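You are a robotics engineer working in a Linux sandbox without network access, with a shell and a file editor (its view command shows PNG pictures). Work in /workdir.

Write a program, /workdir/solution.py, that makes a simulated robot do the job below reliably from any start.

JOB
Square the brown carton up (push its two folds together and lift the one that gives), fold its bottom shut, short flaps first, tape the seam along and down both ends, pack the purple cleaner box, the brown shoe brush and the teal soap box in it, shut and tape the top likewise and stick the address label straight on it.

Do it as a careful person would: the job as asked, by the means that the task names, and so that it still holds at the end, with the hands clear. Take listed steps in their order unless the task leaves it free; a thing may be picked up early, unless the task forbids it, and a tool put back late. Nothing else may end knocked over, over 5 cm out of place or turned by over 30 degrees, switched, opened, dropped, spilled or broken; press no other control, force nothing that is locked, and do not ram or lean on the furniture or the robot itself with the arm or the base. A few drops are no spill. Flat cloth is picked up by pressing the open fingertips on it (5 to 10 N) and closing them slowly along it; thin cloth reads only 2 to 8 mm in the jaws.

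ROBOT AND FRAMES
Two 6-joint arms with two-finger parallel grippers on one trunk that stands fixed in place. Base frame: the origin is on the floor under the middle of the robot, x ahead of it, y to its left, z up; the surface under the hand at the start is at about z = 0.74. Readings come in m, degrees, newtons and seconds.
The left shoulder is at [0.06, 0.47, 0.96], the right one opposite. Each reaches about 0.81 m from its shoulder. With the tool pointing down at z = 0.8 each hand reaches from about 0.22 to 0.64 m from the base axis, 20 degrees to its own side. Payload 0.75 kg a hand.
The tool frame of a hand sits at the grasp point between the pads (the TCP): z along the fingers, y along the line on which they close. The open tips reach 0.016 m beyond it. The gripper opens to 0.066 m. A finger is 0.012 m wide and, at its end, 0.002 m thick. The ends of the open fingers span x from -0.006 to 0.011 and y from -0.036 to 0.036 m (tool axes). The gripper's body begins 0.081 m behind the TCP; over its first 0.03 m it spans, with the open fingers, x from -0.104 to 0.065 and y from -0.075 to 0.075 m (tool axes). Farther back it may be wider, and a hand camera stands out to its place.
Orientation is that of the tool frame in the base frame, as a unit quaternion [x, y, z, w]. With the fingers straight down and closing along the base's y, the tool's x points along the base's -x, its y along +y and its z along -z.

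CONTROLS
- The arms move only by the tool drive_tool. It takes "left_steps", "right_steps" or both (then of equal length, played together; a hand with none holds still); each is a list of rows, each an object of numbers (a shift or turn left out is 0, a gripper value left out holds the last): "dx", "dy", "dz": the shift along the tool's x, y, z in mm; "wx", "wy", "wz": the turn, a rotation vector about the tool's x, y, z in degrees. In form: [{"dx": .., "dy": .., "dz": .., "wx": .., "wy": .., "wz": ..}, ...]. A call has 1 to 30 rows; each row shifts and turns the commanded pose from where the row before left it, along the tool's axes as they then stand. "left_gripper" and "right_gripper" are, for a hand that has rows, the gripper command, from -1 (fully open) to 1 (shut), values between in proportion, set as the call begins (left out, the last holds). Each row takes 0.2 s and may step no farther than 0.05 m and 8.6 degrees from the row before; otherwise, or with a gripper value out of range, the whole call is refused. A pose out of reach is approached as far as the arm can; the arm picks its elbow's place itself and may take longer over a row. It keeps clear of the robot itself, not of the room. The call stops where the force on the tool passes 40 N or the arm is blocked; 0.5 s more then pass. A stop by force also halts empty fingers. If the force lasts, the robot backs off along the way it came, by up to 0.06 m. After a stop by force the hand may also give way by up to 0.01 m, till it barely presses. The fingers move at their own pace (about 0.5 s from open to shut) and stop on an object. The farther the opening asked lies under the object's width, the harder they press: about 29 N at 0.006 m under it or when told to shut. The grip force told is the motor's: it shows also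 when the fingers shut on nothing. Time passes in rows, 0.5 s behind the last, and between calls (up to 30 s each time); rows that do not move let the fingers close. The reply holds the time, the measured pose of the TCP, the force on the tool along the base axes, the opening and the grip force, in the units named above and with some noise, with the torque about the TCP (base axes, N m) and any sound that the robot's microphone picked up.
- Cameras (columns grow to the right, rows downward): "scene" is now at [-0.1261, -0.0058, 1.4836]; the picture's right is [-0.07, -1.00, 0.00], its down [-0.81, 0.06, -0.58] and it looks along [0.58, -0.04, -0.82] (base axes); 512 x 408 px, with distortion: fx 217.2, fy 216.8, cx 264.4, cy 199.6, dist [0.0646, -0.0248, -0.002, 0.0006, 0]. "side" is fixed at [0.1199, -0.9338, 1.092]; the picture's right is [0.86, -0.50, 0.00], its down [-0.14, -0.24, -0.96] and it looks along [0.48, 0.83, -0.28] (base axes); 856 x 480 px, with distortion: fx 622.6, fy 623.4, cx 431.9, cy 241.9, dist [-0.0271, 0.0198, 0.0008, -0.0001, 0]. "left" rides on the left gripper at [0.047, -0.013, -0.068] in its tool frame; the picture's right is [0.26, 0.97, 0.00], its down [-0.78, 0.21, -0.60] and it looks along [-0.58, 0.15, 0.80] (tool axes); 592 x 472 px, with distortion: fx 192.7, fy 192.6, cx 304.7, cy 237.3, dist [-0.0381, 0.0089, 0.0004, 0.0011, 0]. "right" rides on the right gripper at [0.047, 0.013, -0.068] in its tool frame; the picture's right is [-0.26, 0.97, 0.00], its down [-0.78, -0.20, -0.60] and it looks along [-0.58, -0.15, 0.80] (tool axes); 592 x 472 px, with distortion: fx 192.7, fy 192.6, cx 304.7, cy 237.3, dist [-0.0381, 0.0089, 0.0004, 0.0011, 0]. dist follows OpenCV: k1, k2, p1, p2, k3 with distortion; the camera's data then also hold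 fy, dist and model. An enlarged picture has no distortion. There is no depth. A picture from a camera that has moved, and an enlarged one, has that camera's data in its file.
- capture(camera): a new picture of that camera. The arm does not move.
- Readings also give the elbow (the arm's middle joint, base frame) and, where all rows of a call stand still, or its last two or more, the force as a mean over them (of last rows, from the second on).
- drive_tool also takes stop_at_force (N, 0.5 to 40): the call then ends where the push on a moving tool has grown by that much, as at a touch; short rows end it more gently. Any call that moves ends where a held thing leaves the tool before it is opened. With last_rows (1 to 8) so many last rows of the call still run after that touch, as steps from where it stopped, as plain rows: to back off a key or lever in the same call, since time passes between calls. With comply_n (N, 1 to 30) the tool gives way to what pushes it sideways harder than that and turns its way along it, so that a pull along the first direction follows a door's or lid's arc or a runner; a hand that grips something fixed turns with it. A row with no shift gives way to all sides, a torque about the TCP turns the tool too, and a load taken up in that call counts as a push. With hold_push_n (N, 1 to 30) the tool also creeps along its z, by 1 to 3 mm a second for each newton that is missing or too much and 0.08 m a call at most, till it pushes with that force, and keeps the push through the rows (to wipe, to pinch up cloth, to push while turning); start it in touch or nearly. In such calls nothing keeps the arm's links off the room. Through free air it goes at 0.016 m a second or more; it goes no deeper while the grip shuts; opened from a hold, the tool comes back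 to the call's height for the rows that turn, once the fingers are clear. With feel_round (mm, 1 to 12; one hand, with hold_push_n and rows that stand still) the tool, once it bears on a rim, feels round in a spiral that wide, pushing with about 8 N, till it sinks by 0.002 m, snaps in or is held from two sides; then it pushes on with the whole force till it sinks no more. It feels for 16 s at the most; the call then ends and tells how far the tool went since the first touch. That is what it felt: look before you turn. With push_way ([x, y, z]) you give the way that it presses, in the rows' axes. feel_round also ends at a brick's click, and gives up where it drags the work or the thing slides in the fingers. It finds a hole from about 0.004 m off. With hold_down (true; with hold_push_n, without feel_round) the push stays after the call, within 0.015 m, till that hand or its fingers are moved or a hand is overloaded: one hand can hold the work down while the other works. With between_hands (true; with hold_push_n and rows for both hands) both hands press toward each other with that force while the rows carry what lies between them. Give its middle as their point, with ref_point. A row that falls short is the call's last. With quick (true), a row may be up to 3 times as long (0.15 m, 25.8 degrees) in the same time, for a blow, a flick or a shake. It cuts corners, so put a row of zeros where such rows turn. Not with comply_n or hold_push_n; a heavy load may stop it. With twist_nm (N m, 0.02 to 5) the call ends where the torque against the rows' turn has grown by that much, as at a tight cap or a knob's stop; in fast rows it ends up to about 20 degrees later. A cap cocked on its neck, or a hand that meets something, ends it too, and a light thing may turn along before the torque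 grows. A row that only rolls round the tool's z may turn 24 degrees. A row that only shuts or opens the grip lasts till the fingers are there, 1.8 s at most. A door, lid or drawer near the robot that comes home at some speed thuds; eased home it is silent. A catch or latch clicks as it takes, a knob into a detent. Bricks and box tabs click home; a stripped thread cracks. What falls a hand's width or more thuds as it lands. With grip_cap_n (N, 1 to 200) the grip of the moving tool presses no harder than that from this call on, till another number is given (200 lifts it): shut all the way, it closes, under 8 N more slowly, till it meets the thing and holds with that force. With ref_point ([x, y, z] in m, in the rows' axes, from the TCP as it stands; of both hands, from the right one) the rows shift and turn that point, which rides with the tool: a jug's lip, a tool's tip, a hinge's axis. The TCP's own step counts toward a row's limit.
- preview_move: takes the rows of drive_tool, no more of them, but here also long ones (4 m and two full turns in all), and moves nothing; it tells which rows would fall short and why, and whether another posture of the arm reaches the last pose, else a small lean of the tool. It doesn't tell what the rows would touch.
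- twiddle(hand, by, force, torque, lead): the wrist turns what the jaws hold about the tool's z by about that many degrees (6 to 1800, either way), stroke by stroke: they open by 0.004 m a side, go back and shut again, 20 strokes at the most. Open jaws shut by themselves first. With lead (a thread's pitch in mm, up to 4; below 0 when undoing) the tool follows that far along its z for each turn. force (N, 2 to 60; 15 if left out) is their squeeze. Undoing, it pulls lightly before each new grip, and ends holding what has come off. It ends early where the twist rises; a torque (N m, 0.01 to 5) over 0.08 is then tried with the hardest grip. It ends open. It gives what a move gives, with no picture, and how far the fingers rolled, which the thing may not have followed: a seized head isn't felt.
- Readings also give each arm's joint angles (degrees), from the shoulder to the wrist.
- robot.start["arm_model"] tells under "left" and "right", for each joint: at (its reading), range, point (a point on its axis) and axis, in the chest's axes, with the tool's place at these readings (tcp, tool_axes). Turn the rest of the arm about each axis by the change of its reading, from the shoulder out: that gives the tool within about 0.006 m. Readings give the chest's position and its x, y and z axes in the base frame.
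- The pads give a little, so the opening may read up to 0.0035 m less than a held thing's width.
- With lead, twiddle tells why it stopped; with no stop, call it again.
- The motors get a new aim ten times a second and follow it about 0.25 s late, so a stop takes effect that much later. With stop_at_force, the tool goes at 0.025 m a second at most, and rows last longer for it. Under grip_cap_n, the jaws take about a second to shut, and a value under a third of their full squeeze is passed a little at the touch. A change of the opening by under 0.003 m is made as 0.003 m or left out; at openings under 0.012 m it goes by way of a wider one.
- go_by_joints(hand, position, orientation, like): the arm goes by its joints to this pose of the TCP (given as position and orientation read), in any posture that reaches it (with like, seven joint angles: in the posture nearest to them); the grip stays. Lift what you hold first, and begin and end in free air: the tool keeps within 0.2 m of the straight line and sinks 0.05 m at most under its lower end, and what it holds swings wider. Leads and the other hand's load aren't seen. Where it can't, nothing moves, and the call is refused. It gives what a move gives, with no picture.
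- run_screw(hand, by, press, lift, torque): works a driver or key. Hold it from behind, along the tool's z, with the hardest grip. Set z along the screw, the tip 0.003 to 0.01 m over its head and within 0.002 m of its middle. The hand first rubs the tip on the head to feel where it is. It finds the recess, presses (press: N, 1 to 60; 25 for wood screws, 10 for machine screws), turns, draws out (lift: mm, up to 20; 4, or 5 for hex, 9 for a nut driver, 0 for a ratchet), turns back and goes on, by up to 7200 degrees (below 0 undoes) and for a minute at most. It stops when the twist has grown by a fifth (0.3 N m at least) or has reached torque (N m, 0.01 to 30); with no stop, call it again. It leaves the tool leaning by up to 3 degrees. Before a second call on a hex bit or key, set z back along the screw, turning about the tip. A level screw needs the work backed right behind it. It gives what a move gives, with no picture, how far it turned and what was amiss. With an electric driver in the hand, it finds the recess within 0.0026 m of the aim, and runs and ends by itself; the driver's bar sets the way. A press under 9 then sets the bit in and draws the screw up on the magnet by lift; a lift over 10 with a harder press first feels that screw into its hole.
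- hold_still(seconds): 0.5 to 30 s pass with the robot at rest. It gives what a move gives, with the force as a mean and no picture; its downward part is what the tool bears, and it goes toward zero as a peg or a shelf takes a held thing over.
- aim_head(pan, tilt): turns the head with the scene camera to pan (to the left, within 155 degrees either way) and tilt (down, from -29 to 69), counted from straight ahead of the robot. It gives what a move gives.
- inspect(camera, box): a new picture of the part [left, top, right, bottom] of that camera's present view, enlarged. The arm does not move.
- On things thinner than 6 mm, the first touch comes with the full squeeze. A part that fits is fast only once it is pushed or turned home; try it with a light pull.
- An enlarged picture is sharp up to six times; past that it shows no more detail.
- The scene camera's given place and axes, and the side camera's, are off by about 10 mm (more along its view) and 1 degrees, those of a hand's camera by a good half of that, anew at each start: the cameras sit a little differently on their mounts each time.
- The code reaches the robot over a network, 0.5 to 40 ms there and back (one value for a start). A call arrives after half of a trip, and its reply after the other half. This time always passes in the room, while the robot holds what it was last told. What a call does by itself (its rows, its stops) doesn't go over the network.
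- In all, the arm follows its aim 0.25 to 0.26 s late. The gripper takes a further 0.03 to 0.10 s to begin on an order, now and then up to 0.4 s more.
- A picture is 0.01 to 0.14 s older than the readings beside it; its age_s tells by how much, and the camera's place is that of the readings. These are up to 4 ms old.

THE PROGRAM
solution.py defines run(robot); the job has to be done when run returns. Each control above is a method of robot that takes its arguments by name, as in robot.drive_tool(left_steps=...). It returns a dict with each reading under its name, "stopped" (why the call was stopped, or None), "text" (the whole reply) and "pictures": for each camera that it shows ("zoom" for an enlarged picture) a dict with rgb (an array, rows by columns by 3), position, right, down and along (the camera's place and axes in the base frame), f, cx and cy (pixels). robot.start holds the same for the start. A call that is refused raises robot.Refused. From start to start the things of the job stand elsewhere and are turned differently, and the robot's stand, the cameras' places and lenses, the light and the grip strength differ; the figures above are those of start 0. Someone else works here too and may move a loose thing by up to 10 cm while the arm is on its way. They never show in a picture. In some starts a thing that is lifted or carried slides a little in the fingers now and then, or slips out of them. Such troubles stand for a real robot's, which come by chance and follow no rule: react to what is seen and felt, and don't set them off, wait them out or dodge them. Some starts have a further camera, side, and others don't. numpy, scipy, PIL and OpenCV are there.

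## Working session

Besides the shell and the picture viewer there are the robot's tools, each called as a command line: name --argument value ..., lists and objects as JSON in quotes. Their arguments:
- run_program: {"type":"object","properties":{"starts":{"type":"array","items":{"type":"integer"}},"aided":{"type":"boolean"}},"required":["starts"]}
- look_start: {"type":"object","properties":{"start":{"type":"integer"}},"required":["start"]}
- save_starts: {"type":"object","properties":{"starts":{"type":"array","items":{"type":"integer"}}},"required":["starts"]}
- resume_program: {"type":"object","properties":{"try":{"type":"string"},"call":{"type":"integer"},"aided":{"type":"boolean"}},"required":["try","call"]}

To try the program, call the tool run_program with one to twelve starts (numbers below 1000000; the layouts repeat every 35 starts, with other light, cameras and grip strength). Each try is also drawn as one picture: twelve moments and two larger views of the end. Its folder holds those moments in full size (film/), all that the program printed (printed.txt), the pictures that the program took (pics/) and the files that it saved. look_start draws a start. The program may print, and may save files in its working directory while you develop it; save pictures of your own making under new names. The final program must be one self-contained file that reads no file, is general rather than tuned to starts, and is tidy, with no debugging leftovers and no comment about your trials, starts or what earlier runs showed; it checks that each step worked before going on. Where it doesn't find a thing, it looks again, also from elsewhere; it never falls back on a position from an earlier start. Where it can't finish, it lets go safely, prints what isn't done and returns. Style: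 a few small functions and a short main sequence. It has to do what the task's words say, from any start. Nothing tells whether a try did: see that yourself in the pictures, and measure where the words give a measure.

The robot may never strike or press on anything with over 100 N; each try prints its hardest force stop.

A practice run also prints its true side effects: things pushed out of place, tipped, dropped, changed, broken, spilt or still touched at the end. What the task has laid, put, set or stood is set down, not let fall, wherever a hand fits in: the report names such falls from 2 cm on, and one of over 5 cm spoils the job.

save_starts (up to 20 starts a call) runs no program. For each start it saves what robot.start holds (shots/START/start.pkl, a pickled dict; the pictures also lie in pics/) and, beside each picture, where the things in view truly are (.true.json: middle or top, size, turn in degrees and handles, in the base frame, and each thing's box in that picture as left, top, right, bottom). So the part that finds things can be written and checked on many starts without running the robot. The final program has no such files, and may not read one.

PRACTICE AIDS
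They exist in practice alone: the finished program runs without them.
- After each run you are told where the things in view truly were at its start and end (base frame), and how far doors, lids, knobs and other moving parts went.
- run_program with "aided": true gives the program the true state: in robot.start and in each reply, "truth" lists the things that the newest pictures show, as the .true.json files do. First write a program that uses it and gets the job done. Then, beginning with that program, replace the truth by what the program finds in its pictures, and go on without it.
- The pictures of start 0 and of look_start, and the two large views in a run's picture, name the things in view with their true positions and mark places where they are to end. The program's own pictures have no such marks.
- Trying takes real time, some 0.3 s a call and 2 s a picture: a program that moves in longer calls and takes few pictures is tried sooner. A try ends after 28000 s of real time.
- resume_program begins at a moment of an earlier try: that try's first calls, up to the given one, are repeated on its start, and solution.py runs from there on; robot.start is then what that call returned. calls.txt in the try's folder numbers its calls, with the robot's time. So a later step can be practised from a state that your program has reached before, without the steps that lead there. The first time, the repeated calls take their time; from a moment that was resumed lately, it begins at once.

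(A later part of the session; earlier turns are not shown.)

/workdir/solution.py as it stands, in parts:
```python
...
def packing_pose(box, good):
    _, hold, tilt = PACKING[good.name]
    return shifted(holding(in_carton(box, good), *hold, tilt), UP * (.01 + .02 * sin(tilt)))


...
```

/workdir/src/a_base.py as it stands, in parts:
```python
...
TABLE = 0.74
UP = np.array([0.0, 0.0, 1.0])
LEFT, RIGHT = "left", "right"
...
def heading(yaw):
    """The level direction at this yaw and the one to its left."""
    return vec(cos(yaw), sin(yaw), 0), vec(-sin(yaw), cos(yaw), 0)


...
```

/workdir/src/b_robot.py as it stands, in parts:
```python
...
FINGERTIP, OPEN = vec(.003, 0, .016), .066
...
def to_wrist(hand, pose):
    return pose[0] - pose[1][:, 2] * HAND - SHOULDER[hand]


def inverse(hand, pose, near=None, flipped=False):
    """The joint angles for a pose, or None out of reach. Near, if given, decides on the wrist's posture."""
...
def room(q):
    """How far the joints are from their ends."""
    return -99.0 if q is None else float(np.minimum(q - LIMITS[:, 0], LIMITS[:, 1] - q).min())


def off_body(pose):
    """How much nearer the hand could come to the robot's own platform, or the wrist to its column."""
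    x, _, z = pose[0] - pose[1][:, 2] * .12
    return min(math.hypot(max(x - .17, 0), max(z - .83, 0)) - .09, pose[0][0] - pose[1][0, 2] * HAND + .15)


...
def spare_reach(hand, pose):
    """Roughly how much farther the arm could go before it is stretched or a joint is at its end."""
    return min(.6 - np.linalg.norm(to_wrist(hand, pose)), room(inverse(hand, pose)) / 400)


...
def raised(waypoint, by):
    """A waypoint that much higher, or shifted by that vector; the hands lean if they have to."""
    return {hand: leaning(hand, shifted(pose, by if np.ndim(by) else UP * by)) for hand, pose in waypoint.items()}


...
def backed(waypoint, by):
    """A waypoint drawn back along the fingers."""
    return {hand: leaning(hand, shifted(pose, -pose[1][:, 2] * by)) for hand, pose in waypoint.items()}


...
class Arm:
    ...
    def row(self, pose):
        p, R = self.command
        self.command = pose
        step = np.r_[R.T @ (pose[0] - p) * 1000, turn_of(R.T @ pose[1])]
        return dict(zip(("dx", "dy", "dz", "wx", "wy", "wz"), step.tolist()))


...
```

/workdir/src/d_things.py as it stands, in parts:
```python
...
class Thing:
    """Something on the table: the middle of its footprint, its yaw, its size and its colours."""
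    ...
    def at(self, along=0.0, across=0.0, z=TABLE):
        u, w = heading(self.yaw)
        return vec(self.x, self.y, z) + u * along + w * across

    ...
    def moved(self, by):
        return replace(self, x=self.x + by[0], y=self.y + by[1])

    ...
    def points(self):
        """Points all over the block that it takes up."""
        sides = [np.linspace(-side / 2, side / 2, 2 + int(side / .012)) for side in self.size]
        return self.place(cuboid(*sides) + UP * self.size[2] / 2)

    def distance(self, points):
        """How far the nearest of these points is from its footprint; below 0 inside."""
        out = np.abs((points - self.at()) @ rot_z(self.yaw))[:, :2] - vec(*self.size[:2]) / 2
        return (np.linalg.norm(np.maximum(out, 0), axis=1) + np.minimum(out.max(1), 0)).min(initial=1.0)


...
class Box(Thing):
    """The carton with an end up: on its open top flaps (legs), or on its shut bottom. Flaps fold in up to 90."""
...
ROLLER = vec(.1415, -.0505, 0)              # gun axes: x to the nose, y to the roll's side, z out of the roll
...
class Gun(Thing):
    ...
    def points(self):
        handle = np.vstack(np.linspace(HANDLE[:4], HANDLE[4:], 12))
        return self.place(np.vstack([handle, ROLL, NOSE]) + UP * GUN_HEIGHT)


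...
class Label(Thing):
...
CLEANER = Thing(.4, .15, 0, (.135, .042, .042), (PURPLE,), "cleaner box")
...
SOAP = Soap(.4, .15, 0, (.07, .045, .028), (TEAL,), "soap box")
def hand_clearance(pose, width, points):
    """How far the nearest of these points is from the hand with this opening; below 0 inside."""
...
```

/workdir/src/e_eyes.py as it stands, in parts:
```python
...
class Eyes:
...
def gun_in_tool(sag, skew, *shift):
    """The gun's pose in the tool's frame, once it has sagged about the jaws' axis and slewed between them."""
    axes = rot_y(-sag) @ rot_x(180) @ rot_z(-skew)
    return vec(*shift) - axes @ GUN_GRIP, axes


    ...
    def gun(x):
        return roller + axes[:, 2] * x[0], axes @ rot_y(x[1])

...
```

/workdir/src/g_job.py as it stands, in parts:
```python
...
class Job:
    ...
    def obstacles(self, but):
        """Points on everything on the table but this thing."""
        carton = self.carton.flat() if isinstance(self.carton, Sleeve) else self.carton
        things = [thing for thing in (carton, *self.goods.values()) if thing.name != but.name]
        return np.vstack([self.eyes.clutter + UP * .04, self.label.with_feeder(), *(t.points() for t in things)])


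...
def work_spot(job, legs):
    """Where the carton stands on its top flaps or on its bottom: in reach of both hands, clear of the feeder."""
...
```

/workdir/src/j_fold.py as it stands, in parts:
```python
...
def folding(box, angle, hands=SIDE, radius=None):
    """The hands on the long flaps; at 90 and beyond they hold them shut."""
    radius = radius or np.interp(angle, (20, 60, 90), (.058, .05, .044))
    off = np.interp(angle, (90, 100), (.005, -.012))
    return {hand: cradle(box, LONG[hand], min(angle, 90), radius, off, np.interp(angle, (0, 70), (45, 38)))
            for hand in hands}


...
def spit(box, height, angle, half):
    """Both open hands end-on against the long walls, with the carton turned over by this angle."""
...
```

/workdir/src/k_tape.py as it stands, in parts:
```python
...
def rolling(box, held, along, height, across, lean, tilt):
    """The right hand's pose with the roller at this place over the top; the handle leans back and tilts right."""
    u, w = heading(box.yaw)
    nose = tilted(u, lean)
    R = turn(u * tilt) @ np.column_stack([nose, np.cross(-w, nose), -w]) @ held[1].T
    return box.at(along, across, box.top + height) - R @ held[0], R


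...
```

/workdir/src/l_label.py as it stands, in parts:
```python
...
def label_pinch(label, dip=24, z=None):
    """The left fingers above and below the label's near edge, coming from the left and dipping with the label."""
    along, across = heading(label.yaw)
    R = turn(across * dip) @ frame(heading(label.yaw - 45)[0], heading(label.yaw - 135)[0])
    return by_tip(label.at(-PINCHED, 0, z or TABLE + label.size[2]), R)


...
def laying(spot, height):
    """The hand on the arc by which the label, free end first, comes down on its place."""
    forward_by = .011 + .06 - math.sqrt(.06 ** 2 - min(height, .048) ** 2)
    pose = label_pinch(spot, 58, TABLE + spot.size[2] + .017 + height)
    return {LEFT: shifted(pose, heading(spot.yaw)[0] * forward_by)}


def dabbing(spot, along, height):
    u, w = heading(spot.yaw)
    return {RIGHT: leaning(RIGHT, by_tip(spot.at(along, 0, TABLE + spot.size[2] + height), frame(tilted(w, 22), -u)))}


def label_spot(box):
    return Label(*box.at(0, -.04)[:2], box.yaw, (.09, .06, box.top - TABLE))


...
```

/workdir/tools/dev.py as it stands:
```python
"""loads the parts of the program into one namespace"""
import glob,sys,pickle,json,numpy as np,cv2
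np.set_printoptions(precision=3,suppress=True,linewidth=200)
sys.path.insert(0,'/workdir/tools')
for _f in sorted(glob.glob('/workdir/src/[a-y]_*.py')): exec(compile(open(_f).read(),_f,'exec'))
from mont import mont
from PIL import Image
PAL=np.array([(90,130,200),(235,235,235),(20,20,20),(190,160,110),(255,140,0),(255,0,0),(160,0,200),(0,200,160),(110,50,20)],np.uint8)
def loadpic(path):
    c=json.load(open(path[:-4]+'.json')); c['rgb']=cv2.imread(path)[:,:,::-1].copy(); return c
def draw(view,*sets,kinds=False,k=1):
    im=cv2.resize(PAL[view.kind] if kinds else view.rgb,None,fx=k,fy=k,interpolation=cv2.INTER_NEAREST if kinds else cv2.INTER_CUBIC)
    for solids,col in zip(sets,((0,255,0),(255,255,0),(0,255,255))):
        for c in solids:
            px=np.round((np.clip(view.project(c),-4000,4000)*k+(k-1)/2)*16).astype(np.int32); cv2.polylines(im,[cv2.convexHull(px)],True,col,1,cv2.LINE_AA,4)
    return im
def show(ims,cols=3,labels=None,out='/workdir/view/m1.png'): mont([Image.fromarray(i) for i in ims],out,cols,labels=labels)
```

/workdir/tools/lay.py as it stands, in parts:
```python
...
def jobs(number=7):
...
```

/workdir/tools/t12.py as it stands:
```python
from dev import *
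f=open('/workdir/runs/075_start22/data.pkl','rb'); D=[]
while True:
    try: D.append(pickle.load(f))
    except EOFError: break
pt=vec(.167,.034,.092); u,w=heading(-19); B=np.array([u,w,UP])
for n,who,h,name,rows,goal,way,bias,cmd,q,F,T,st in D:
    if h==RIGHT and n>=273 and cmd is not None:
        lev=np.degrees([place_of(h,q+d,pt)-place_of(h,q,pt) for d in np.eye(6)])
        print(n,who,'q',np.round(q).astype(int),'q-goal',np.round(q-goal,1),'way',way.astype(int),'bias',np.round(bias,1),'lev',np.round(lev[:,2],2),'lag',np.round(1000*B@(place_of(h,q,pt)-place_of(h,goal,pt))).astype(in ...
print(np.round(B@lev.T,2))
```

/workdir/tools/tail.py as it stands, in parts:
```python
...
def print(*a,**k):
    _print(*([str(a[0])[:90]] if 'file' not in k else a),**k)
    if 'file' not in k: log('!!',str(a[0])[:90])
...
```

```bash
cd /workdir; cat src/b_robot.py
```

```text
# ------------------------------------------------------------------ the arms

SHOULDER = {LEFT: vec(.06, .47, .96), RIGHT: vec(.06, -.47, .96)}
UPPER_ARM, FOREARM, HAND, KINK = .3059, .3, .2, 11.2
LIMITS = np.array([(-175, 175), (-104, 70), (2, 178), (-175, 175), (-105, 126), (-175, 175)])
PLAY = vec(.22, .75, .42, .31, .36, .3)     # friction keeps each joint this far behind its aim
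STIFFNESS = vec(250, 265, 227, 25, 37, 25)  # N m per radian
FINGERTIP, OPEN = vec(.003, 0, .016), .066
DOWN = np.diag([-1.0, 1.0, -1.0])
REST = {LEFT: (vec(.28, .50, 1.05), DOWN), RIGHT: (vec(.28, -.55, 1.05), DOWN)}
READY = {LEFT: (vec(.28, .28, 1.04), DOWN), RIGHT: (vec(.28, -.36, 1.04), DOWN)}


def forward(hand, q):
    s = -SIDE[hand]
    upper, fore = rot_z(s * q[0]) @ rot_y(q[1] + KINK), rot_z(s * q[0]) @ rot_y(q[1] + q[2])
    R = fore @ rot_z(s * q[3]) @ rot_y(q[4]) @ rot_z(s * q[5])
    return SHOULDER[hand] + upper[:, 2] * UPPER_ARM + fore[:, 2] * FOREARM + R[:, 2] * HAND, R


def place_of(hand, q, point):
    p, R = forward(hand, q)
    return p + R @ point


def to_wrist(hand, pose):
    return pose[0] - pose[1][:, 2] * HAND - SHOULDER[hand]


def inverse(hand, pose, near=None, flipped=False):
    """The joint angles for a pose, or None out of reach. Near, if given, decides on the wrist's posture."""
    d, s = to_wrist(hand, pose), -SIDE[hand]
    span = np.linalg.norm(d)
    if not .1 < span < UPPER_ARM + FOREARM - .002:
        return None
    pan, dip = np.degrees([math.atan2(d[1], d[0]), math.acos(d[2] / span)])
    upper = dip - math.degrees(math.acos((UPPER_ARM ** 2 + span ** 2 - FOREARM ** 2) / (2 * UPPER_ARM * span)))
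    fore = dip + math.degrees(math.acos((FOREARM ** 2 + span ** 2 - UPPER_ARM ** 2) / (2 * FOREARM * span)))
    M = (rot_z(pan) @ rot_y(fore)).T @ pose[1]
    wrist = np.degrees([s * math.atan2(M[1, 2], M[0, 2]), math.acos(np.clip(M[2, 2], -1, 1)),
                        s * math.atan2(M[2, 1], -M[2, 0])])
    q = vec(s * pan, upper - KINK, fore - upper + KINK, *wrist)
    postures = q, wrap(q * vec(1, 1, 1, 1, -1, 1) + vec(0, 0, 0, 180, 0, 180))
    if near is None:
        return postures[flipped]
    return min((near + wrap(k - near) for k in postures), key=lambda k: np.abs(k - near).sum())


def room(q):
    """How far the joints are from their ends."""
    return -99.0 if q is None else float(np.minimum(q - LIMITS[:, 0], LIMITS[:, 1] - q).min())


def off_body(pose):
    """How much nearer the hand could come to the robot's own platform, or the wrist to its column."""
    x, _, z = pose[0] - pose[1][:, 2] * .12
    return min(math.hypot(max(x - .17, 0), max(z - .83, 0)) - .09, pose[0][0] - pose[1][0, 2] * HAND + .15)


def reachable(hand, pose):
    """Whether the arm gets there with room to spare."""
    q = inverse(hand, pose)
    return off_body(pose) > 0 and room(q) > 5 and q[4] > 15 and np.linalg.norm(to_wrist(hand, pose)) < .594


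def spare_reach(hand, pose):
    """Roughly how much farther the arm could go before it is stretched or a joint is at its end."""
    return min(.6 - np.linalg.norm(to_wrist(hand, pose)), room(inverse(hand, pose)) / 400)


def by_tip(point, R):
    return point - R @ FINGERTIP, R


def leaning(hand, pose, span=.588):
    """The pose, with the wrist leant toward the shoulder about the fingertips as far as the reach calls for."""
    tip = pose[0] + pose[1] @ FINGERTIP
    for _ in range(50):
        d = to_wrist(hand, pose)
        if np.linalg.norm(d) < span:
            break
        pose = by_tip(tip, turn(unit(np.cross(pose[1][:, 2], d))) @ pose[1])
    return pose


def rolled_within(hand, pose, least, most):
    """The pose, turned about the fingers no more than it takes to keep the last joint between these angles."""
    q, middle = inverse(hand, pose), (least + most) / 2
    return pose if q is None else forward(hand, np.r_[q[:5], np.clip(middle + wrap(q[5] - middle), least, most)])


def raised(waypoint, by):
    """A waypoint that much higher, or shifted by that vector; the hands lean if they have to."""
    return {hand: leaning(hand, shifted(pose, by if np.ndim(by) else UP * by)) for hand, pose in waypoint.items()}


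def at_least(waypoint, z):
    """A waypoint with the hands that are lower raised to this height."""
    return {hand: leaning(hand, shifted(pose, UP * max(0, z - pose[0][2]))) for hand, pose in waypoint.items()}


def backed(waypoint, by):
    """A waypoint drawn back along the fingers."""
    return {hand: leaning(hand, shifted(pose, -pose[1][:, 2] * by)) for hand, pose in waypoint.items()}


def pushing(waypoint, force, point=FINGERTIP):
    """The waypoint at which the soft joints make the hands push with this force at this point of the tool."""
    def beyond(hand, pose):
        q = inverse(hand, pose)
        if q is None:
            return pose
        levers = np.degrees([place_of(hand, q + nudge, point) - place_of(hand, q, point) for nudge in np.eye(6)])
        return forward(hand, q + np.degrees(levers @ force / STIFFNESS))

    return {hand: beyond(hand, pose) for hand, pose in waypoint.items()}


def rows_between(a, b, step, angle):
    distance, rotation = np.linalg.norm(b[0] - a[0]), np.linalg.norm(turn_of(a[1].T @ b[1]))
    return max(1, math.ceil(max(distance / step, rotation / angle) - 1e-6))


class Arm:
    """Where one arm is meant to be, and what is known of its errors."""

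    def __init__(self, hand, reply):
        self.hand = hand
        self.offset = np.zeros(6)           # true joint angles minus those read
        self.start_from(reply)

    def reading(self, reply):
        return np.delete(reply[f"{self.hand}_joint angles"], 2)

    def start_from(self, reply):
        self.joints = self.reading(reply) + self.offset
        self.way, self.bias = np.zeros(6), np.zeros(6)
        self.command = forward(self.hand, self.reading(reply))

    def aim(self, q):
        """The command that brings the arm to these joint angles in spite of its weight and friction."""
        upper, fore = sin(q[1] + KINK), sin(q[1] + q[2])
        hand = fore * cos(q[4]) + cos(q[1] + q[2]) * cos(q[3]) * sin(q[4])
        sag = vec(0, 1.17 * upper + .68 * fore + .16 * hand, .32 * fore + .13 * hand, 0, 0, 0)
        play = PLAY + vec(0, .39 * abs(sag[1]), 0, 0, 0, 0)
        return forward(self.hand, q - self.offset + self.bias + play * self.way - sag)

    def aims(self, path):
        """The commands for a path of joint angles; the first one only takes up the play."""
        commands = []
        for q in path:
            self.way = np.where(np.abs(q - self.joints) > .02, np.sign(q - self.joints), self.way)
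            commands += [self.aim(q)] if commands else [self.aim(self.joints), self.aim(q)]
            self.joints = q
        return commands

    def correct(self, error):
        """Pushes on the joints that fell short, and turns gently back those that went too far."""
        back = (error * self.way <= 0) & (np.abs(error) > .15)
        self.bias = np.clip(self.bias + np.where(back, .3, 1) * error, -3, 3)
        self.way = np.where(back, .5 * np.sign(error), self.way)

    def row(self, pose):
        p, R = self.command
        self.command = pose
        step = np.r_[R.T @ (pose[0] - p) * 1000, turn_of(R.T @ pose[1])]
        return dict(zip(("dx", "dy", "dz", "wx", "wy", "wz"), step.tolist()))


class Rig:
    """Moves the hands to true poses. A waypoint is a dict with a pose for one hand or for each."""

    def __init__(self, robot):
        self.robot, self.reply, self.heard = robot, robot.start, []
        self.arms = {hand: Arm(hand, robot.start) for hand in SIDE}
        self.taken = {}                     # the least width of what each hand took last

    def joints(self, hand):
        return self.arms[hand].reading(self.reply) + self.arms[hand].offset

    def pose(self, hand):
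        return forward(hand, self.joints(hand))

    def goal(self, hand):
        return forward(hand, self.arms[hand].joints)

    def poses(self):
        return {hand: self.pose(hand) for hand in SIDE}

    def lag(self, hand):
        """How far something keeps the hand from its goal."""
        return np.linalg.norm(self.pose(hand)[0] - self.goal(hand)[0])

    def width(self, hand):
        return self.reply[f"{hand}_gripper_width"]

    def holds(self):
        return any(self.width(hand) > least for hand, least in self.taken.items())

    def wait(self, seconds):
        self.reply = self.robot.hold_still(seconds=seconds)

    def grip(self, widths):
        """Sets the opening of the jaws; 0 shuts them."""
        self.play({hand: [self.arms[hand].command] * 3 for hand in widths}, widths)

    def take(self, hands, least, most):
        """Shuts the jaws and checks that they hold something of about the right width."""
        self.grip(dict.fromkeys(hands, 0))
        self.taken = dict.fromkeys(hands, least)
        if not all(least < self.width(hand) < most for hand in hands):
            raise Failed("the jaws did not close on the thing")

    def move(self, *waypoints, step=.04, jaws=None, settle=False):
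        """Moves along straight lines, by this step at most in each row."""
        paths = {hand: [self.arms[hand].joints] for waypoint in waypoints for hand in waypoint}
        for waypoint in waypoints:
            starts = {hand: forward(hand, path[-1]) for hand, path in paths.items()}
            rows = max(rows_between(starts[hand], pose, step, 7.5) for hand, pose in waypoint.items())
            for row, (hand, path) in itertools.product(range(rows), paths.items()):
                q = inverse(hand, blend(starts[hand], waypoint.get(hand, starts[hand]), (row + 1) / rows), path[-1])
                if room(q) < 1:
                    raise Failed(f"the {hand} arm does not reach")
                path.append(q)
        self.follow(paths, jaws, settle)

    def swing(self, waypoint, point=np.zeros(3), jaws=None, settle=False, flipped=False):
        """Turns the wrist joints evenly to a pose, while a point in the tool's frame goes straight there."""
        ends = {hand: inverse(hand, pose, flipped=flipped) for hand, pose in waypoint.items()}
        for hand, q in ends.items():
            if room(q) < 1:
                raise Failed(f"the {hand} arm does not reach")
            self.arms[hand].bias *= .5
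        rows = max(max(math.ceil(np.abs(q - self.arms[hand].joints).max() / 7),
                       rows_between(self.goal(hand), waypoint[hand], .04, 7.5)) for hand, q in ends.items())
        self.follow({hand: straightened(hand, np.linspace(self.arms[hand].joints, q, rows + 1), point)
                     for hand, q in ends.items()}, jaws, settle)

    def draw_in(self, hand, up):
        """Raises an arm, then bends it if it is stretched: the friction of both at once would read as a collision."""
        path, R = [self.arms[hand].joints], self.goal(hand)[1]
        bend = max(0, 75 - path[0][2])
        for by in (vec(0, -120 * up - .6 * bend, -.5, 0, 0, 0), vec(0, .5, bend, 0, 0, 0)):
            for q in np.linspace(path[-1], path[-1] + by, 2 + int(np.abs(by).max() / 2))[1:]:
                p, axes = forward(hand, q)
                path.append(inverse(hand, (p + (R - axes)[:, 2] * HAND, R), path[-1]))
        self.follow({hand: path}, None, False)

    def touch(self, waypoint):
        """Lowers the hands in small steps till they are held up; returns how far above these poses that is."""
        def heights():
            return {hand: self.pose(hand)[0][2] - pose[0][2] for hand, pose in waypoint.items()}

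        self.move(raised(waypoint, .008), step=.015)
        free = waypoint
        for height in np.arange(.004, -.021, -.004):
            before = heights()
            self.move(raised(free, height))
            now = heights()
            free = {hand: free[hand] for hand in free if now[hand] < max(before[hand] - .0015, height + .002)}
            if not free:
                return now
        raise Failed("the fingertips feel nothing")

    def follow(self, paths, jaws, settle):
        self.play({hand: self.arms[hand].aims(path[1:]) for hand, path in paths.items()}, jaws)
        for hand in paths:                  # the arm may have flipped its wrist on the way
            q = inverse(hand, self.goal(hand), self.joints(hand))
            self.arms[hand].joints = self.arms[hand].joints if q is None else q
        for _ in range(2 if settle else 0):
            off = [hand for hand in paths if self.lag(hand) > .002]
            for arm in map(self.arms.get, off):
                arm.correct(arm.joints - self.joints(arm.hand))
            if off:
                self.play({hand: [self.arms[hand].aim(self.arms[hand].joints)] for hand in off})

    def play(self, commands, jaws=None):
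        """Sends commanded poses as rows, in as many calls as they need."""
        jaws = jaws or {}
        count = max(map(len, commands.values()))
        commands = {hand: [self.arms[hand].command] * count for hand in jaws} | commands
        rows, last = [], {hand: self.arms[hand].command for hand in commands}
        for poses in zip(*commands.values()):
            poses = dict(zip(commands, poses))
            parts = max(rows_between(last[hand], pose, .049, 8.5) for hand, pose in poses.items())
            rows += [{h: blend(last[h], pose, (i + 1) / parts) for h, pose in poses.items()} for i in range(parts)]
            last = poses
        grippers = {f"{hand}_gripper": 1 - 2 * min(width / OPEN, 1) for hand, width in jaws.items()}
        for first in range(0, len(rows), 30):
            steps = {f"{h}_steps": [self.arms[h].row(row[h]) for row in rows[first:first + 30]] for h in commands}
            self.reply = self.robot.drive_tool(**steps, **grippers)
            self.heard += re.findall(r"\b(rip|snap)\b", self.reply["text"])
            trouble = self.reply["stopped"] or "out of reach" in self.reply["text"] and "a pose is out of reach"
            if trouble:
                for hand in SIDE if self.reply["stopped"] else commands:
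                    self.arms[hand].start_from(self.reply)
                raise (Failed if "left the tool" in trouble else Stopped)(trouble)

    def jump(self, hand, pose, flipped=False):
        """Goes by the joints through free air; this also clears any drift of the commanded pose."""
        arm = self.arms[hand]
        q = inverse(hand, pose, flipped=flipped)
        p, R = forward(hand, q - arm.offset)
        self.reply = self.robot.go_by_joints(hand=hand, position=p.tolist(), like=np.insert(q, 2, 0).tolist(),
                                             orientation=Rotation.from_matrix(R).as_quat().tolist())
        arm.start_from(self.reply)
        if self.reply["stopped"]:
            raise Failed(self.reply["stopped"])
        arm.joints, arm.command = q, (p, R)


def straightened(hand, path, point):
    """A path of joint angles on which a point in the tool's frame goes straight, unless that stretches the arm."""
    line = np.linspace(place_of(hand, path[0], point), place_of(hand, path[-1], point), len(path))
    least_bend = min(KINK + 52, path[0][2], path[-1][2])
    for q, target in zip(path[1:-1], line[1:-1]):
        for joints in (3, 3, 3, 2):
            here = place_of(hand, q, point)
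            J = np.column_stack([place_of(hand, q + nudge, point) - here for nudge in np.eye(6)[:joints]])
            q[:joints] += np.linalg.solve(J.T @ J + 2e-7 * np.eye(joints), J.T @ (target - here))
            q[2] = max(q[2], least_bend)
    return path
```

```bash
cd /workdir; cat /tmp/t12.py; cat tools/lay.py | head -50; sed -n 1,205p src/d_things.py | grep -n "class Box" -A62
```

```text
from lay import *
held = gun_in_tool(40, 0, 0, 0, .006); held = held[0] + held[1] @ ROLLER, held[1]
def parts(job,box,obstacles,pack):
    turning = spit(box, .054, 180, .08)
    sr=lambda h,ps:min(spare_reach(h,p) for p in ps)
    m=dict(fold=sr(LEFT,[folding(box,100)[LEFT]]),gun=sr(RIGHT,[rolling(box, held, .126, -.02, 0, -4, 0), rolling(box, held, -.14, .02, 0, 68, 0)]),
       box=box.distance(obstacles)-.005,lane=Thing(*box.at(.135)[:2], box.yaw, (.1, .08, 0)).distance(obstacles),pinch=hand_clearance(label_pinch(job.label), .03, box.points()))
    if pack: m|=dict(turn=sr(LEFT,[turning[LEFT], spit(box, .195, 90, .066)[LEFT]]),pack=sr(LEFT,[packing_pose(box, g) for g in (CLEANER, SOAP)]),hands=min(hand_clearance(p, OPEN, obstacles) for p in turning.values()))
    return m
J=jobs(); print(len(J))
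for L,job in J.items():
    if job.edge>.3: continue
    ob=np.vstack([job.obstacles(job.carton), job.gun.points()]); ob=ob[(np.abs(ob[:,1])<.3)]; row=[]
    for pack in (True,False):
        best=max(((min(m.values()),min(m,key=m.get),b) for y in np.arange(-.15,.04,.02) for yaw in range(-12,-45,-4) for b in [Box(.195+.2335*cos(yaw),y,yaw,legs=False)] for m in [parts(job,b,ob,pack)]),key=lambda k:k[0])
        row.append(f"| m{best[0]*1000:.0f} {best[1]} {best[2].x:.3f} {best[2].y:.2f} {best[2].yaw}")
    print(L,'%.2f lab %.2f %.2f'%(job.edge,job.label.x,job.label.y),*row)
"""job states before turn_over, one for each layout that was run"""
from dev import *
import types
def unpack_state(o):
    if isinstance(o,tuple) and len(o)==3 and isinstance(o[0],str) and o[0]=='T': return globals()[o[1]](**o[2])
    if isinstance(o,dict): return {k:unpack_state(v) for k,v in o.items()}
    return o
def jobs(number=7):
    out={}
    for d in sorted(glob.glob('/workdir/runs/08[56]_*')+glob.glob('/workdir/runs/09[3-9]_*')):
        try: x=[k for k in pickle.load(open(d+'/states.pkl','rb')) if k['number']==number][0]
        except (IndexError,FileNotFoundError): continue
        job=Job.__new__(Job); vars(job).update(unpack_state(x['job']))
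        job.eyes=types.SimpleNamespace(clutter=x['eyes'][3] if len(x['eyes'])>3 else job.clutter-UP*.04); out[int(d.split('start')[1])%35]=job
    return dict(sorted(out.items()))
100:class Box(Thing):
101-    """The carton with an end up: on its open top flaps (legs), or on its shut bottom. Flaps fold in up to 90."""
102-    size: tuple = (.228, .158, .096)
103-    colours: tuple = (CARD, TAPE)
104-    name: str = "carton"
105-    legs: bool = True
106-    near: float = 0.0
107-    far: float = 0.0
108-    left: float = 0.0
109-    right: float = 0.0
110-    yaws = range(-130, 50, 10)
111-
112-    @property
113-    def loose(self):
114-        return tuple(flap for flap in ("near", "far", "left", "right") if getattr(self, flap) < 80)
115-
116-    @property
117-    def middle(self):
118-        return TABLE + LONG_HINGE + (FLAP if self.legs else .001)
119-
120-    @property
121-    def top(self):
122-        return self.middle + LONG_HINGE + CARD_THICKNESS / 2
123-
124-    def solids(self):
125-        parts = tube(90, (self.near, self.far, self.left, self.right), (0 if self.legs else 90,) * 4)
126-        return [self.place(s + UP * (self.middle - TABLE)) for s in parts]
127-
128-    def on_flap(self, flap, angle, radius, off):
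129-        """A point this far from an upper flap's hinge and off its outer face, and the way that the flap folds."""
130-        u, w = heading(self.yaw)
131-        inward = {"near": u, "far": -u, "left": -w, "right": w}[flap]
132-        half, hinge = (HALF_LENGTH, SHORT_HINGE) if flap in ("near", "far") else (HALF_WIDTH, LONG_HINGE)
133-        way, normal = UP * cos(angle) + inward * sin(angle), UP * sin(angle) - inward * cos(angle)
134-        return self.at(z=self.middle + hinge) - inward * half + way * radius + normal * off, inward
135-
136-
137-GUN_HEIGHT = .029                           # of its middle plane, as it lies on its side
138-ROLLER = vec(.1415, -.0505, 0)              # gun axes: x to the nose, y to the roll's side, z out of the roll
139-GUN_GRIP = vec(-.044, -.0176, -.005)
140-HANDLE = cuboid((-.151, -.025), (-.0262, -.0102), (-.014, .018))
141-ROLL = cylinder(.037, .007, .053, (-.023, .025))
142-HUB = cylinder(.037, .007, .0365, (.026,))
143-NOSE = cylinder(*ROLLER[:2], .0125, (-.023, .025))
144-BAND = np.vstack([NOSE, ROLL[[21, 51]]])
145-
146-
147-@dataclass(frozen=True)
148-class Gun(Thing):
149-    colours: tuple = (TAPE, RED)
150-    name: str = "tape gun"
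151-    yaws = range(-180, 180, 12)
152-
153-    def solids(self):
154-        return [self.place(part + UP * GUN_HEIGHT) for part in (HANDLE, ROLL)]
155-
156-    def points(self):
157-        handle = np.vstack(np.linspace(HANDLE[:4], HANDLE[4:], 12))
158-        return self.place(np.vstack([handle, ROLL, NOSE]) + UP * GUN_HEIGHT)
159-
160-
161-@dataclass(frozen=True)
162-class Label(Thing):
```

```bash
cd /workdir; grep -n "ROLLER\|GUN_GRIP\|GUN_HEIGHT" src/d_things.py src/e_eyes.py | head; grep -n "class Gun" -B6 -A32 src/d_things.py; grep -n "def gun_in_tool" -A8 src/*.py; grep -n "class Label" -A22 src/d_things.py; grep -n "class Thing" -A45 src/d_things.py
```

```text
src/d_things.py:137:GUN_HEIGHT = .029                           # of its middle plane, as it lies on its side
src/d_things.py:138:ROLLER = vec(.1415, -.0505, 0)              # gun axes: x to the nose, y to the roll's side, z out of the roll
src/d_things.py:139:GUN_GRIP = vec(-.044, -.0176, -.005)
src/d_things.py:143:NOSE = cylinder(*ROLLER[:2], .0125, (-.023, .025))
src/d_things.py:154:        return [self.place(part + UP * GUN_HEIGHT) for part in (HANDLE, ROLL)]
src/d_things.py:158:        return self.place(np.vstack([handle, ROLL, NOSE]) + UP * GUN_HEIGHT)
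src/e_eyes.py:135:    return vec(*shift) - axes @ GUN_GRIP, axes
src/e_eyes.py:154:    return p + R @ ROLLER, R
src/e_eyes.py:168:        solids = [(solid - ROLLER) @ R.T + p + view.axes[:, 1] * x[2] for solid in (HANDLE, ROLL, HUB, BAND)]
142-HUB = cylinder(.037, .007, .0365, (.026,))
143-NOSE = cylinder(*ROLLER[:2], .0125, (-.023, .025))
144-BAND = np.vstack([NOSE, ROLL[[21, 51]]])
145-
146-
147-@dataclass(frozen=True)
148:class Gun(Thing):
149-    colours: tuple = (TAPE, RED)
150-    name: str = "tape gun"
151-    yaws = range(-180, 180, 12)
152-
153-    def solids(self):
154-        return [self.place(part + UP * GUN_HEIGHT) for part in (HANDLE, ROLL)]
155-
156-    def points(self):
157-        handle = np.vstack(np.linspace(HANDLE[:4], HANDLE[4:], 12))
158-        return self.place(np.vstack([handle, ROLL, NOSE]) + UP * GUN_HEIGHT)
159-
160-
161-@dataclass(frozen=True)
162-class Label(Thing):
163-    size: tuple = (.09, .06, .075)          # its height is that at which it lies
164-    colours: tuple = (PALE,)
165-    name: str = "label"
166-    yaws = range(-50, 51, 10)
167-    background = (MAT, CARD, DARK)
168-
169-    def solids(self):
170-        return [super().solids()[0][1::2]]
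171-
172-    def with_feeder(self):
173-        """Points all over the label and the feeder that it sticks out of."""
174-        feeder = Thing(*self.at(.038)[:2], self.yaw, (.118, .12, .075))
175-        return np.vstack([self.points(), feeder.points()])
176-
177-
178-@dataclass(frozen=True)
179-class Brush(Thing):
180-    background = (MAT, PALE)
src/e_eyes.py:132:def gun_in_tool(sag, skew, *shift):
src/e_eyes.py-133-    """The gun's pose in the tool's frame, once it has sagged about the jaws' axis and slewed between them."""
src/e_eyes.py-134-    axes = rot_y(-sag) @ rot_x(180) @ rot_z(-skew)
src/e_eyes.py-135-    return vec(*shift) - axes @ GUN_GRIP, axes
src/e_eyes.py-136-
src/e_eyes.py-137-
src/e_eyes.py-138-def held_gun(view, pose):
src/e_eyes.py-139-    """The place of the roller and the gun's axes in the tool's frame, as the hand's camera shows them."""
src/e_eyes.py-140-    reddish = (view.hue[..., 0] > .2) & (view.hue.sum(2) > .17) & (view.light > .06)
162:class Label(Thing):
163-    size: tuple = (.09, .06, .075)          # its height is that at which it lies
164-    colours: tuple = (PALE,)
165-    name: str = "label"
166-    yaws = range(-50, 51, 10)
167-    background = (MAT, CARD, DARK)
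168-
169-    def solids(self):
170-        return [super().solids()[0][1::2]]
171-
172-    def with_feeder(self):
173-        """Points all over the label and the feeder that it sticks out of."""
174-        feeder = Thing(*self.at(.038)[:2], self.yaw, (.118, .12, .075))
175-        return np.vstack([self.points(), feeder.points()])
176-
177-
178-@dataclass(frozen=True)
179-class Brush(Thing):
180-    background = (MAT, PALE)
181-
182-    def solids(self):
183-        """Only its wooden back shows clearly."""
184-        return [self.place(cuboid((-.05, .05), (-.0175, .0175), (0, .018)))]
11:class Thing:
12-    """Something on the table: the middle of its footprint, its yaw, its size and its colours."""
13-    x: float
14-    y: float
15-    yaw: float
16-    size: tuple = (0, 0, 0)
17-    colours: tuple = ()
18-    name: str = ""
19-    yaws = range(-90, 90, 15)               # the ways it may be turned
20-    background = (MAT, PALE, CARD)          # colours that it is seen against
21-    loose = ()                              # what else about it can change
22-
23-    def at(self, along=0.0, across=0.0, z=TABLE):
24-        u, w = heading(self.yaw)
25-        return vec(self.x, self.y, z) + u * along + w * across
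26-
27-    def place(self, points):
28-        return points @ rot_z(self.yaw).T + self.at()
29-
30-    def moved(self, by):
31-        return replace(self, x=self.x + by[0], y=self.y + by[1])
32-
33-    def ways(self):
34-        """The ways that it may come to rest."""
35-        return [self]
36-
37-    def is_at(self, other, distance, angle):
38-        return math.hypot(self.x - other.x, self.y - other.y) < distance and abs(self.yaw - other.yaw) < angle
39-
40-    def toward(self, other, part):
41-        return replace(self.moved((other.at() - self.at()) * part), yaw=self.yaw + (other.yaw - self.yaw) * part)
42-
43-    def solids(self):
44-        length, width, height = self.size
45-        return [self.place(cuboid((-length / 2, length / 2), (-width / 2, width / 2), (0, height)))]
46-
47-    def points(self):
48-        """Points all over the block that it takes up."""
49-        sides = [np.linspace(-side / 2, side / 2, 2 + int(side / .012)) for side in self.size]
50-        return self.place(cuboid(*sides) + UP * self.size[2] / 2)
51-
52-    def distance(self, points):
53-        """How far the nearest of these points is from its footprint; below 0 inside."""
54-        out = np.abs((points - self.at()) @ rot_z(self.yaw))[:, :2] - vec(*self.size[:2]) / 2
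55-        return (np.linalg.norm(np.maximum(out, 0), axis=1) + np.minimum(out.max(1), 0)).min(initial=1.0)
56-
```

```bash
cd /workdir/tools; cat > /tmp/t13.py <<'E'
from lay import *
held = gun_in_tool(40, 0, 0, 0, .006); held = held[0] + held[1] @ ROLLER, held[1]
sr=lambda h,ps:min(spare_reach(h,p) for p in ps)
def shoved(box):
    u=heading(box.yaw)[0]
    return box.moved(u*max(0,.195+.2335*u[0]-box.x)/u[0])
def parts(job,box,obstacles,al,ac):
    turning = spit(box, .054, 180, .08)
    m=dict(fold=sr(LEFT,[folding(box,100)[LEFT]]),gun=sr(RIGHT,[rolling(box, held, .126, -.02, 0, -4, 0), rolling(box, held, -.14, .02, 0, 68, 0)]),
       box=box.distance(obstacles)-.005,lane=Thing(*box.at(.135)[:2], box.yaw, (.1, .08, 0)).distance(obstacles))
    m|=dict(turn=sr(LEFT,[turning[LEFT], spit(box, .195, 90, .066)[LEFT]]),pack=sr(LEFT,[packing_pose(box, g) for g in (CLEANER, SOAP)]),hands=min(hand_clearance(p, OPEN, obstacles) for p in turning.values()))
    s=shoved(box); spot=Label(*s.at(al, ac)[:2], s.yaw, (.09, .06, s.top - TABLE))
    n=dict(sfold=sr(LEFT,[folding(s,100)[LEFT]]),sbox=s.distance(obstacles)-.005,pinch=hand_clearance(label_pinch(job.label), .03, s.points()),
        lay=sr(LEFT,[laying(spot,h)[LEFT] for h in (0,.11)]))
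    return m,n
J=jobs(); print(len(J))
for L,job in J.items():
    ob=np.vstack([job.obstacles(job.carton), job.gun.points()]); ob=ob[(np.abs(ob[:,1])<.45)]; row=[]
    b=work_spot(job,False); m,n=parts(job,b,ob,0,-.04)
    row.append(f"now {b.y:.2f} {b.yaw:.0f} m{min(m.values())*1000:.0f} "+' '.join(f"{k}{v*1000:.0f}" for k,v in n.items()))
    best=max(((min((m|n).values()),min(m|n,key=(m|n).get),b) for y in np.arange(-.13,.04,.02) for yaw in range(-12,-37,-4) for b in [Box(max(job.edge+.108,.355),y,yaw,legs=False)] for m,n in [parts(job,b,ob,-.03,-.04)]),key=lambda k:k[0])
    row.append(f"| m{best[0]*1000:.0f} {best[1]} {best[2].y:.2f} {best[2].yaw}")
    print(L,'%.2f lab %.2f %.2f %.0f'%(job.edge,job.label.x,job.label.y,job.label.yaw),*row)
E
time PYTHONPATH=.:$PYTHONPATH python /tmp/t13.py
```

```text
35
0 0.24 lab 0.60 0.01 -0 now -0.07 -20 m28 sfold29 sbox29 pinch35 lay54 | m28 hands -0.07 -20
1 0.24 lab 0.56 0.18 14 now -0.07 -20 m24 sfold29 sbox103 pinch118 lay54 | m25 hands -0.07 -16
2 0.24 lab 0.51 0.15 -2 now -0.07 -12 m11 sfold43 sbox105 pinch114 lay60 | m11 hands -0.07 -12
3 0.24 lab 0.55 0.05 10 now -0.07 -12 m26 sfold43 sbox8 pinch29 lay60 | m19 sbox -0.07 -16
4 0.24 lab 0.55 0.05 -18 now -0.07 -16 m21 sfold36 sbox19 pinch60 lay56 | m19 sbox -0.07 -16
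5 0.24 lab 0.59 0.17 -4 now -0.07 -20 m20 sfold29 sbox109 pinch145 lay54 | m20 hands -0.07 -20
6 0.34 lab 0.62 0.08 1 now -0.01 -20 m11 sfold45 sbox16 pinch26 lay81 | m11 gun -0.01 -20
7 0.24 lab 0.57 0.12 4 now -0.07 -16 m28 sfold36 sbox91 pinch89 lay56 | m28 pack -0.07 -16
8 0.25 lab 0.56 0.18 16 now -0.07 -16 m28 sfold36 sbox136 pinch117 lay57 | m28 hands -0.07 -16
9 0.24 lab 0.54 0.04 15 now -0.07 -16 m25 sfold36 sbox7 pinch14 lay56 | m13 hands -0.07 -20
10 0.24 lab 0.53 0.08 -0 now -0.03 -12 m18 sfold56 sbox-2 pinch37 lay79 | m17 hands -0.05 -12
11 0.24 lab 0.56 0.19 11 now -0.05 -20 m25 sfold38 sbox148 pinch116 lay69 | m28 hands -0.05 -16
12 0.29 lab 0.59 0.12 -1 now -0.05 -12 m22 sfold53 sbox58 pinch79 lay75 | m22 hands -0.05 -12
13 0.25 lab 0.56 0.06 16 now -0.05 -20 m22 sfold38 sbox33 pinch24 lay69 | m23 hands -0.07 -12
14 0.24 lab 0.58 -0.01 -10 now -0.07 -20 m23 sfold29 sbox-6 pinch30 lay54 | m15 sbox -0.03 -36
15 0.24 lab 0.57 0.19 5 now -0.05 -20 m25 sfold38 sbox147 pinch126 lay69 | m28 turn -0.03 -16
16 0.24 lab 0.54 0.03 -1 now -0.07 -16 m19 sfold36 sbox-1 pinch35 lay56 | m12 pack -0.09 -16
17 0.24 lab 0.55 0.14 4 now -0.07 -12 m22 sfold43 sbox99 pinch103 lay60 | m22 hands -0.07 -12
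18 0.23 lab 0.54 0.15 -1 now -0.07 -12 m19 sfold43 sbox109 pinch115 lay60 | m19 hands -0.07 -12
19 0.24 lab 0.53 0.03 -0 now -0.07 -16 m18 sfold36 sbox0 pinch35 lay56 | m10 sbox -0.09 -12
20 0.24 lab 0.55 0.04 16 now -0.07 -20 m19 sfold29 sbox27 pinch18 lay54 | m18 pinch -0.07 -20
21 0.25 lab 0.55 0.14 -16 now -0.07 -12 m25 sfold43 sbox104 pinch122 lay60 | m25 hands -0.07 -12
22 0.25 lab 0.55 0.01 1 now -0.07 -20 m21 sfold29 sbox-1 pinch27 lay54 | m14 pack -0.09 -20
23 0.24 lab 0.54 0.10 -19 now -0.05 -12 m22 sfold50 sbox39 pinch79 lay72 | m22 hands -0.05 -12
24 0.29 lab 0.59 0.13 1 now -0.03 -12 m21 sfold59 sbox53 pinch73 lay82 | m21 hands -0.03 -12
25 0.23 lab 0.53 0.07 -0 now -0.05 -12 m18 sfold50 sbox11 pinch47 lay72 | m15 hands -0.07 -12
26 0.29 lab 0.60 0.16 -20 now -0.03 -12 m22 sfold59 sbox87 pinch110 lay82 | m22 hands -0.03 -12
27 0.24 lab 0.56 0.18 12 now -0.07 -20 m25 sfold29 sbox112 pinch124 lay54 | m25 hands -0.07 -20
28 0.29 lab 0.58 0.03 1 now -0.05 -20 m12 sfold44 sbox8 pinch21 lay76 | m11 sbox -0.05 -24
29 0.28 lab 0.56 0.03 1 now -0.07 -16 m15 sfold40 sbox-3 pinch32 lay63 | m6 sbox -0.07 -20
30 0.23 lab 0.53 0.02 -0 now -0.07 -16 m14 sfold36 sbox-9 pinch29 lay56 | m8 hands -0.07 -24
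31 0.28 lab 0.59 0.04 -17 now -0.05 -20 m26 sfold42 sbox6 pinch46 lay75 | m18 pack -0.07 -24
32 0.29 lab 0.61 0.06 -13 now -0.05 -20 m27 sfold44 sbox35 pinch62 lay76 | m27 pack -0.05 -20
33 0.24 lab 0.54 0.08 -0 now -0.05 -12 m22 sfold50 sbox16 pinch50 lay72 | m18 hands -0.07 -12
34 0.25 lab 0.57 -0.01 2 now -0.09 -24 m16 sfold6 sbox8 pinch25 lay36 | m6 sfold -0.09 -24
real	0m9.882s
user	0m9.841s
sys	0m0.131s
```

```bash
cd /workdir/tools; grep -n "== \|reach\|lay_label" ../runs/097_start1998/log.txt | tail -22 | cut -c1-170; cat > /tmp/t14.py <<'E'
from lay import *
for x,y,yaw in ((.359,-.044,-2),(.42,-.09,-16),(.42,-.09,-2),(.42,-.09,5),(.41,-.11,-30),(.38,-.05,-40)):
    box=Box(x,y,yaw,legs=False); spot=label_spot(box); print(x,y,yaw)
    for name,wp in [('.16',laying(spot,.16)),('.11',laying(spot,.11)),('.065',laying(spot,.065)),('0',laying(spot,0)),('back',backed(laying(spot,0),.04)),('away',raised(backed(laying(spot, 0), .1), heading(box.yaw)[1] * .15 + UP * .05)),('dabB',backed(dabbing(spot,.04,0),.14)),('dab',dabbing(spot,.03,0)),('dab-',dabbing(spot,-.03,0)),('out',backed(dabbing(spot,.03,.05),.16))]:
        (h,p),=wp.items(); q=inverse(h,p); print('  ',name,None if q is None else np.round(q),'%.0f %.3f off %.3f'%(room(q),np.linalg.norm(to_wrist(h,p)),off_body(p))) if name in('.16','0','away','dab') else 0
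E
PYTHONPATH=.:$PYTHONPATH python /tmp/t14.py
```

```text
1119:1098 1421.5 lay_label:6          d3  L[ 1 -2 -2] w0 F7 
1120:1099 1422.2 lay_label:6          d1  L[ 0 -1 -5] w0 F15 
1121:1100 1423.1 lay_label:6          d1  L[ 0  2 -3] w0 F13 
1122:!! lay_label: the left arm does not reach
1128:1106 1433.9 lay_label:3          d14 L[-2  1 -2] w0 F15 R[-1 -1 -2] w0 F13 
1129:     find pic222 lay_label:3 carton (0.357 -0.040 -2) 0.2s
1130:1108 1435.2 lay_label:3          d3  L[-1  1 -5] w0 F16 R[1 0 0] w0 F15 
1131:     find pic223 lay_label:3 carton (0.359 -0.040 -2) 0.2s
1132:1110 1436.8 lay_label:6          d3  L[ 2  1 -1] w0 F6 
1133:1111 1437.5 lay_label:6          d1  L[ 0  1 -2] w0 F4 
1134:1112 1438.2 lay_label:6          d1  L[-1  1 -3] w0 F4 
1135:1113 1440.8 lay_label:7          d15 L[ 6 -2 31] w0 F4 out of reach, approached as far as the arm can: row 10 (row 10: the arm can't take that pose from this posture
1136:!! lay_label: a pose is out of reach
1139:1116 1444.2 tried:3              d4  L[  -2    0 -107] w0 F5 R[ 0 -1 -8] w0 F7 out of reach, approached as far as the arm can: row 2 (row 2: the arm can't take that 
1140:!! While letting go: a pose is out of reach
1144:1118 1447.9 lay_label:3          d9  L[ 2  1 28] w0 F16 R[-2 -1 -1] w0 F13 
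1145:     find pic224 lay_label:3 carton (0.358 -0.040 -2) 0.2s
1146:1120 1449.4 lay_label:3          d3  L[ 0 -1 29] w0 F14 R[ 0 -1  2] w0 F16 
1147:     find pic225 lay_label:3 carton (0.358 -0.040 -2) 0.1s
1148:1122 1450.7 lay_label:6          d3  L[ 1 -5 31] w0 F5 
1149:1123 1451.5 lay_label:6          d1  L[ 1 -1  0] w0 F6 
1150:!! lay_label: the left arm does not reach
0.359 -0.044 -2
   .16 [ 61.  21.  84.   7.  22. 130.] 45 0.488 off 0.206
   0 [ 63.  34.  97. 174.   4. -35.] 1 0.442 off 0.064
   away [ 46. -11. 137.  81.  15.  47.] 41 0.274 off 0.138
   dab [43. 28. 94. 23. 44. 30.] 42 0.453 off 0.165
0.42 -0.09 -16
   .16 [54. 38. 57. 31. 40. 98.] 32 0.559 off 0.250
   0 [55. 44. 76. 66. 20. 60.] 26 0.511 off 0.128
   away [ 32.  11. 110.  68.  38.  44.] 59 0.394 off 0.214
   dab [35. 27. 96. 21. 41. 37.] 43 0.446 off 0.198
0.42 -0.09 -2
   .16 [ 57.  36.  59.  10.  32. 126.] 34 0.555 off 0.240
   0 [ 60.  45.  76.  29.   7. 107.] 25 0.512 off 0.114
   away [ 44.   2. 122.  75.  17.  52.] 56 0.342 off 0.167
   dab [34. 31. 89. 24. 49. 22.] 39 0.473 off 0.219
0.42 -0.09 5
   .16 [ 59.  37.  58.  -3.  32. 143.] 32 0.556 off 0.235
   0 [ 62.  45.  74. -27.   8. 168.] 7 0.517 off 0.108
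   away [ 52.  -0. 125.  62.   5.  73.] 53 0.330 off 0.150
   dab [33. 34. 84. 24. 54. 15.] 36 0.487 off 0.229
0.41 -0.11 -30
   .16 [53. 45. 43. 39. 53. 86.] 25 0.582 off 0.255
   0 [54. 48. 68. 63. 34. 55.] 22 0.532 off 0.137
   away [29. 24. 90. 61. 55. 43.] 46 0.468 off 0.262
   dab [ 37.  21. 107.  16.  33.  55.] 49 0.405 off 0.169
0.38 -0.05 -40
   .16 [49. 31. 67. 51. 56. 65.] 39 0.535 off 0.244
   0 [49. 39. 86. 72. 42. 34.] 31 0.480 off 0.125
   away [22. 25. 87. 58. 69. 35.] 45 0.477 off 0.279
   dab [ 49.  22. 105.   1.  31.  88.] 48 0.414 off 0.130
```

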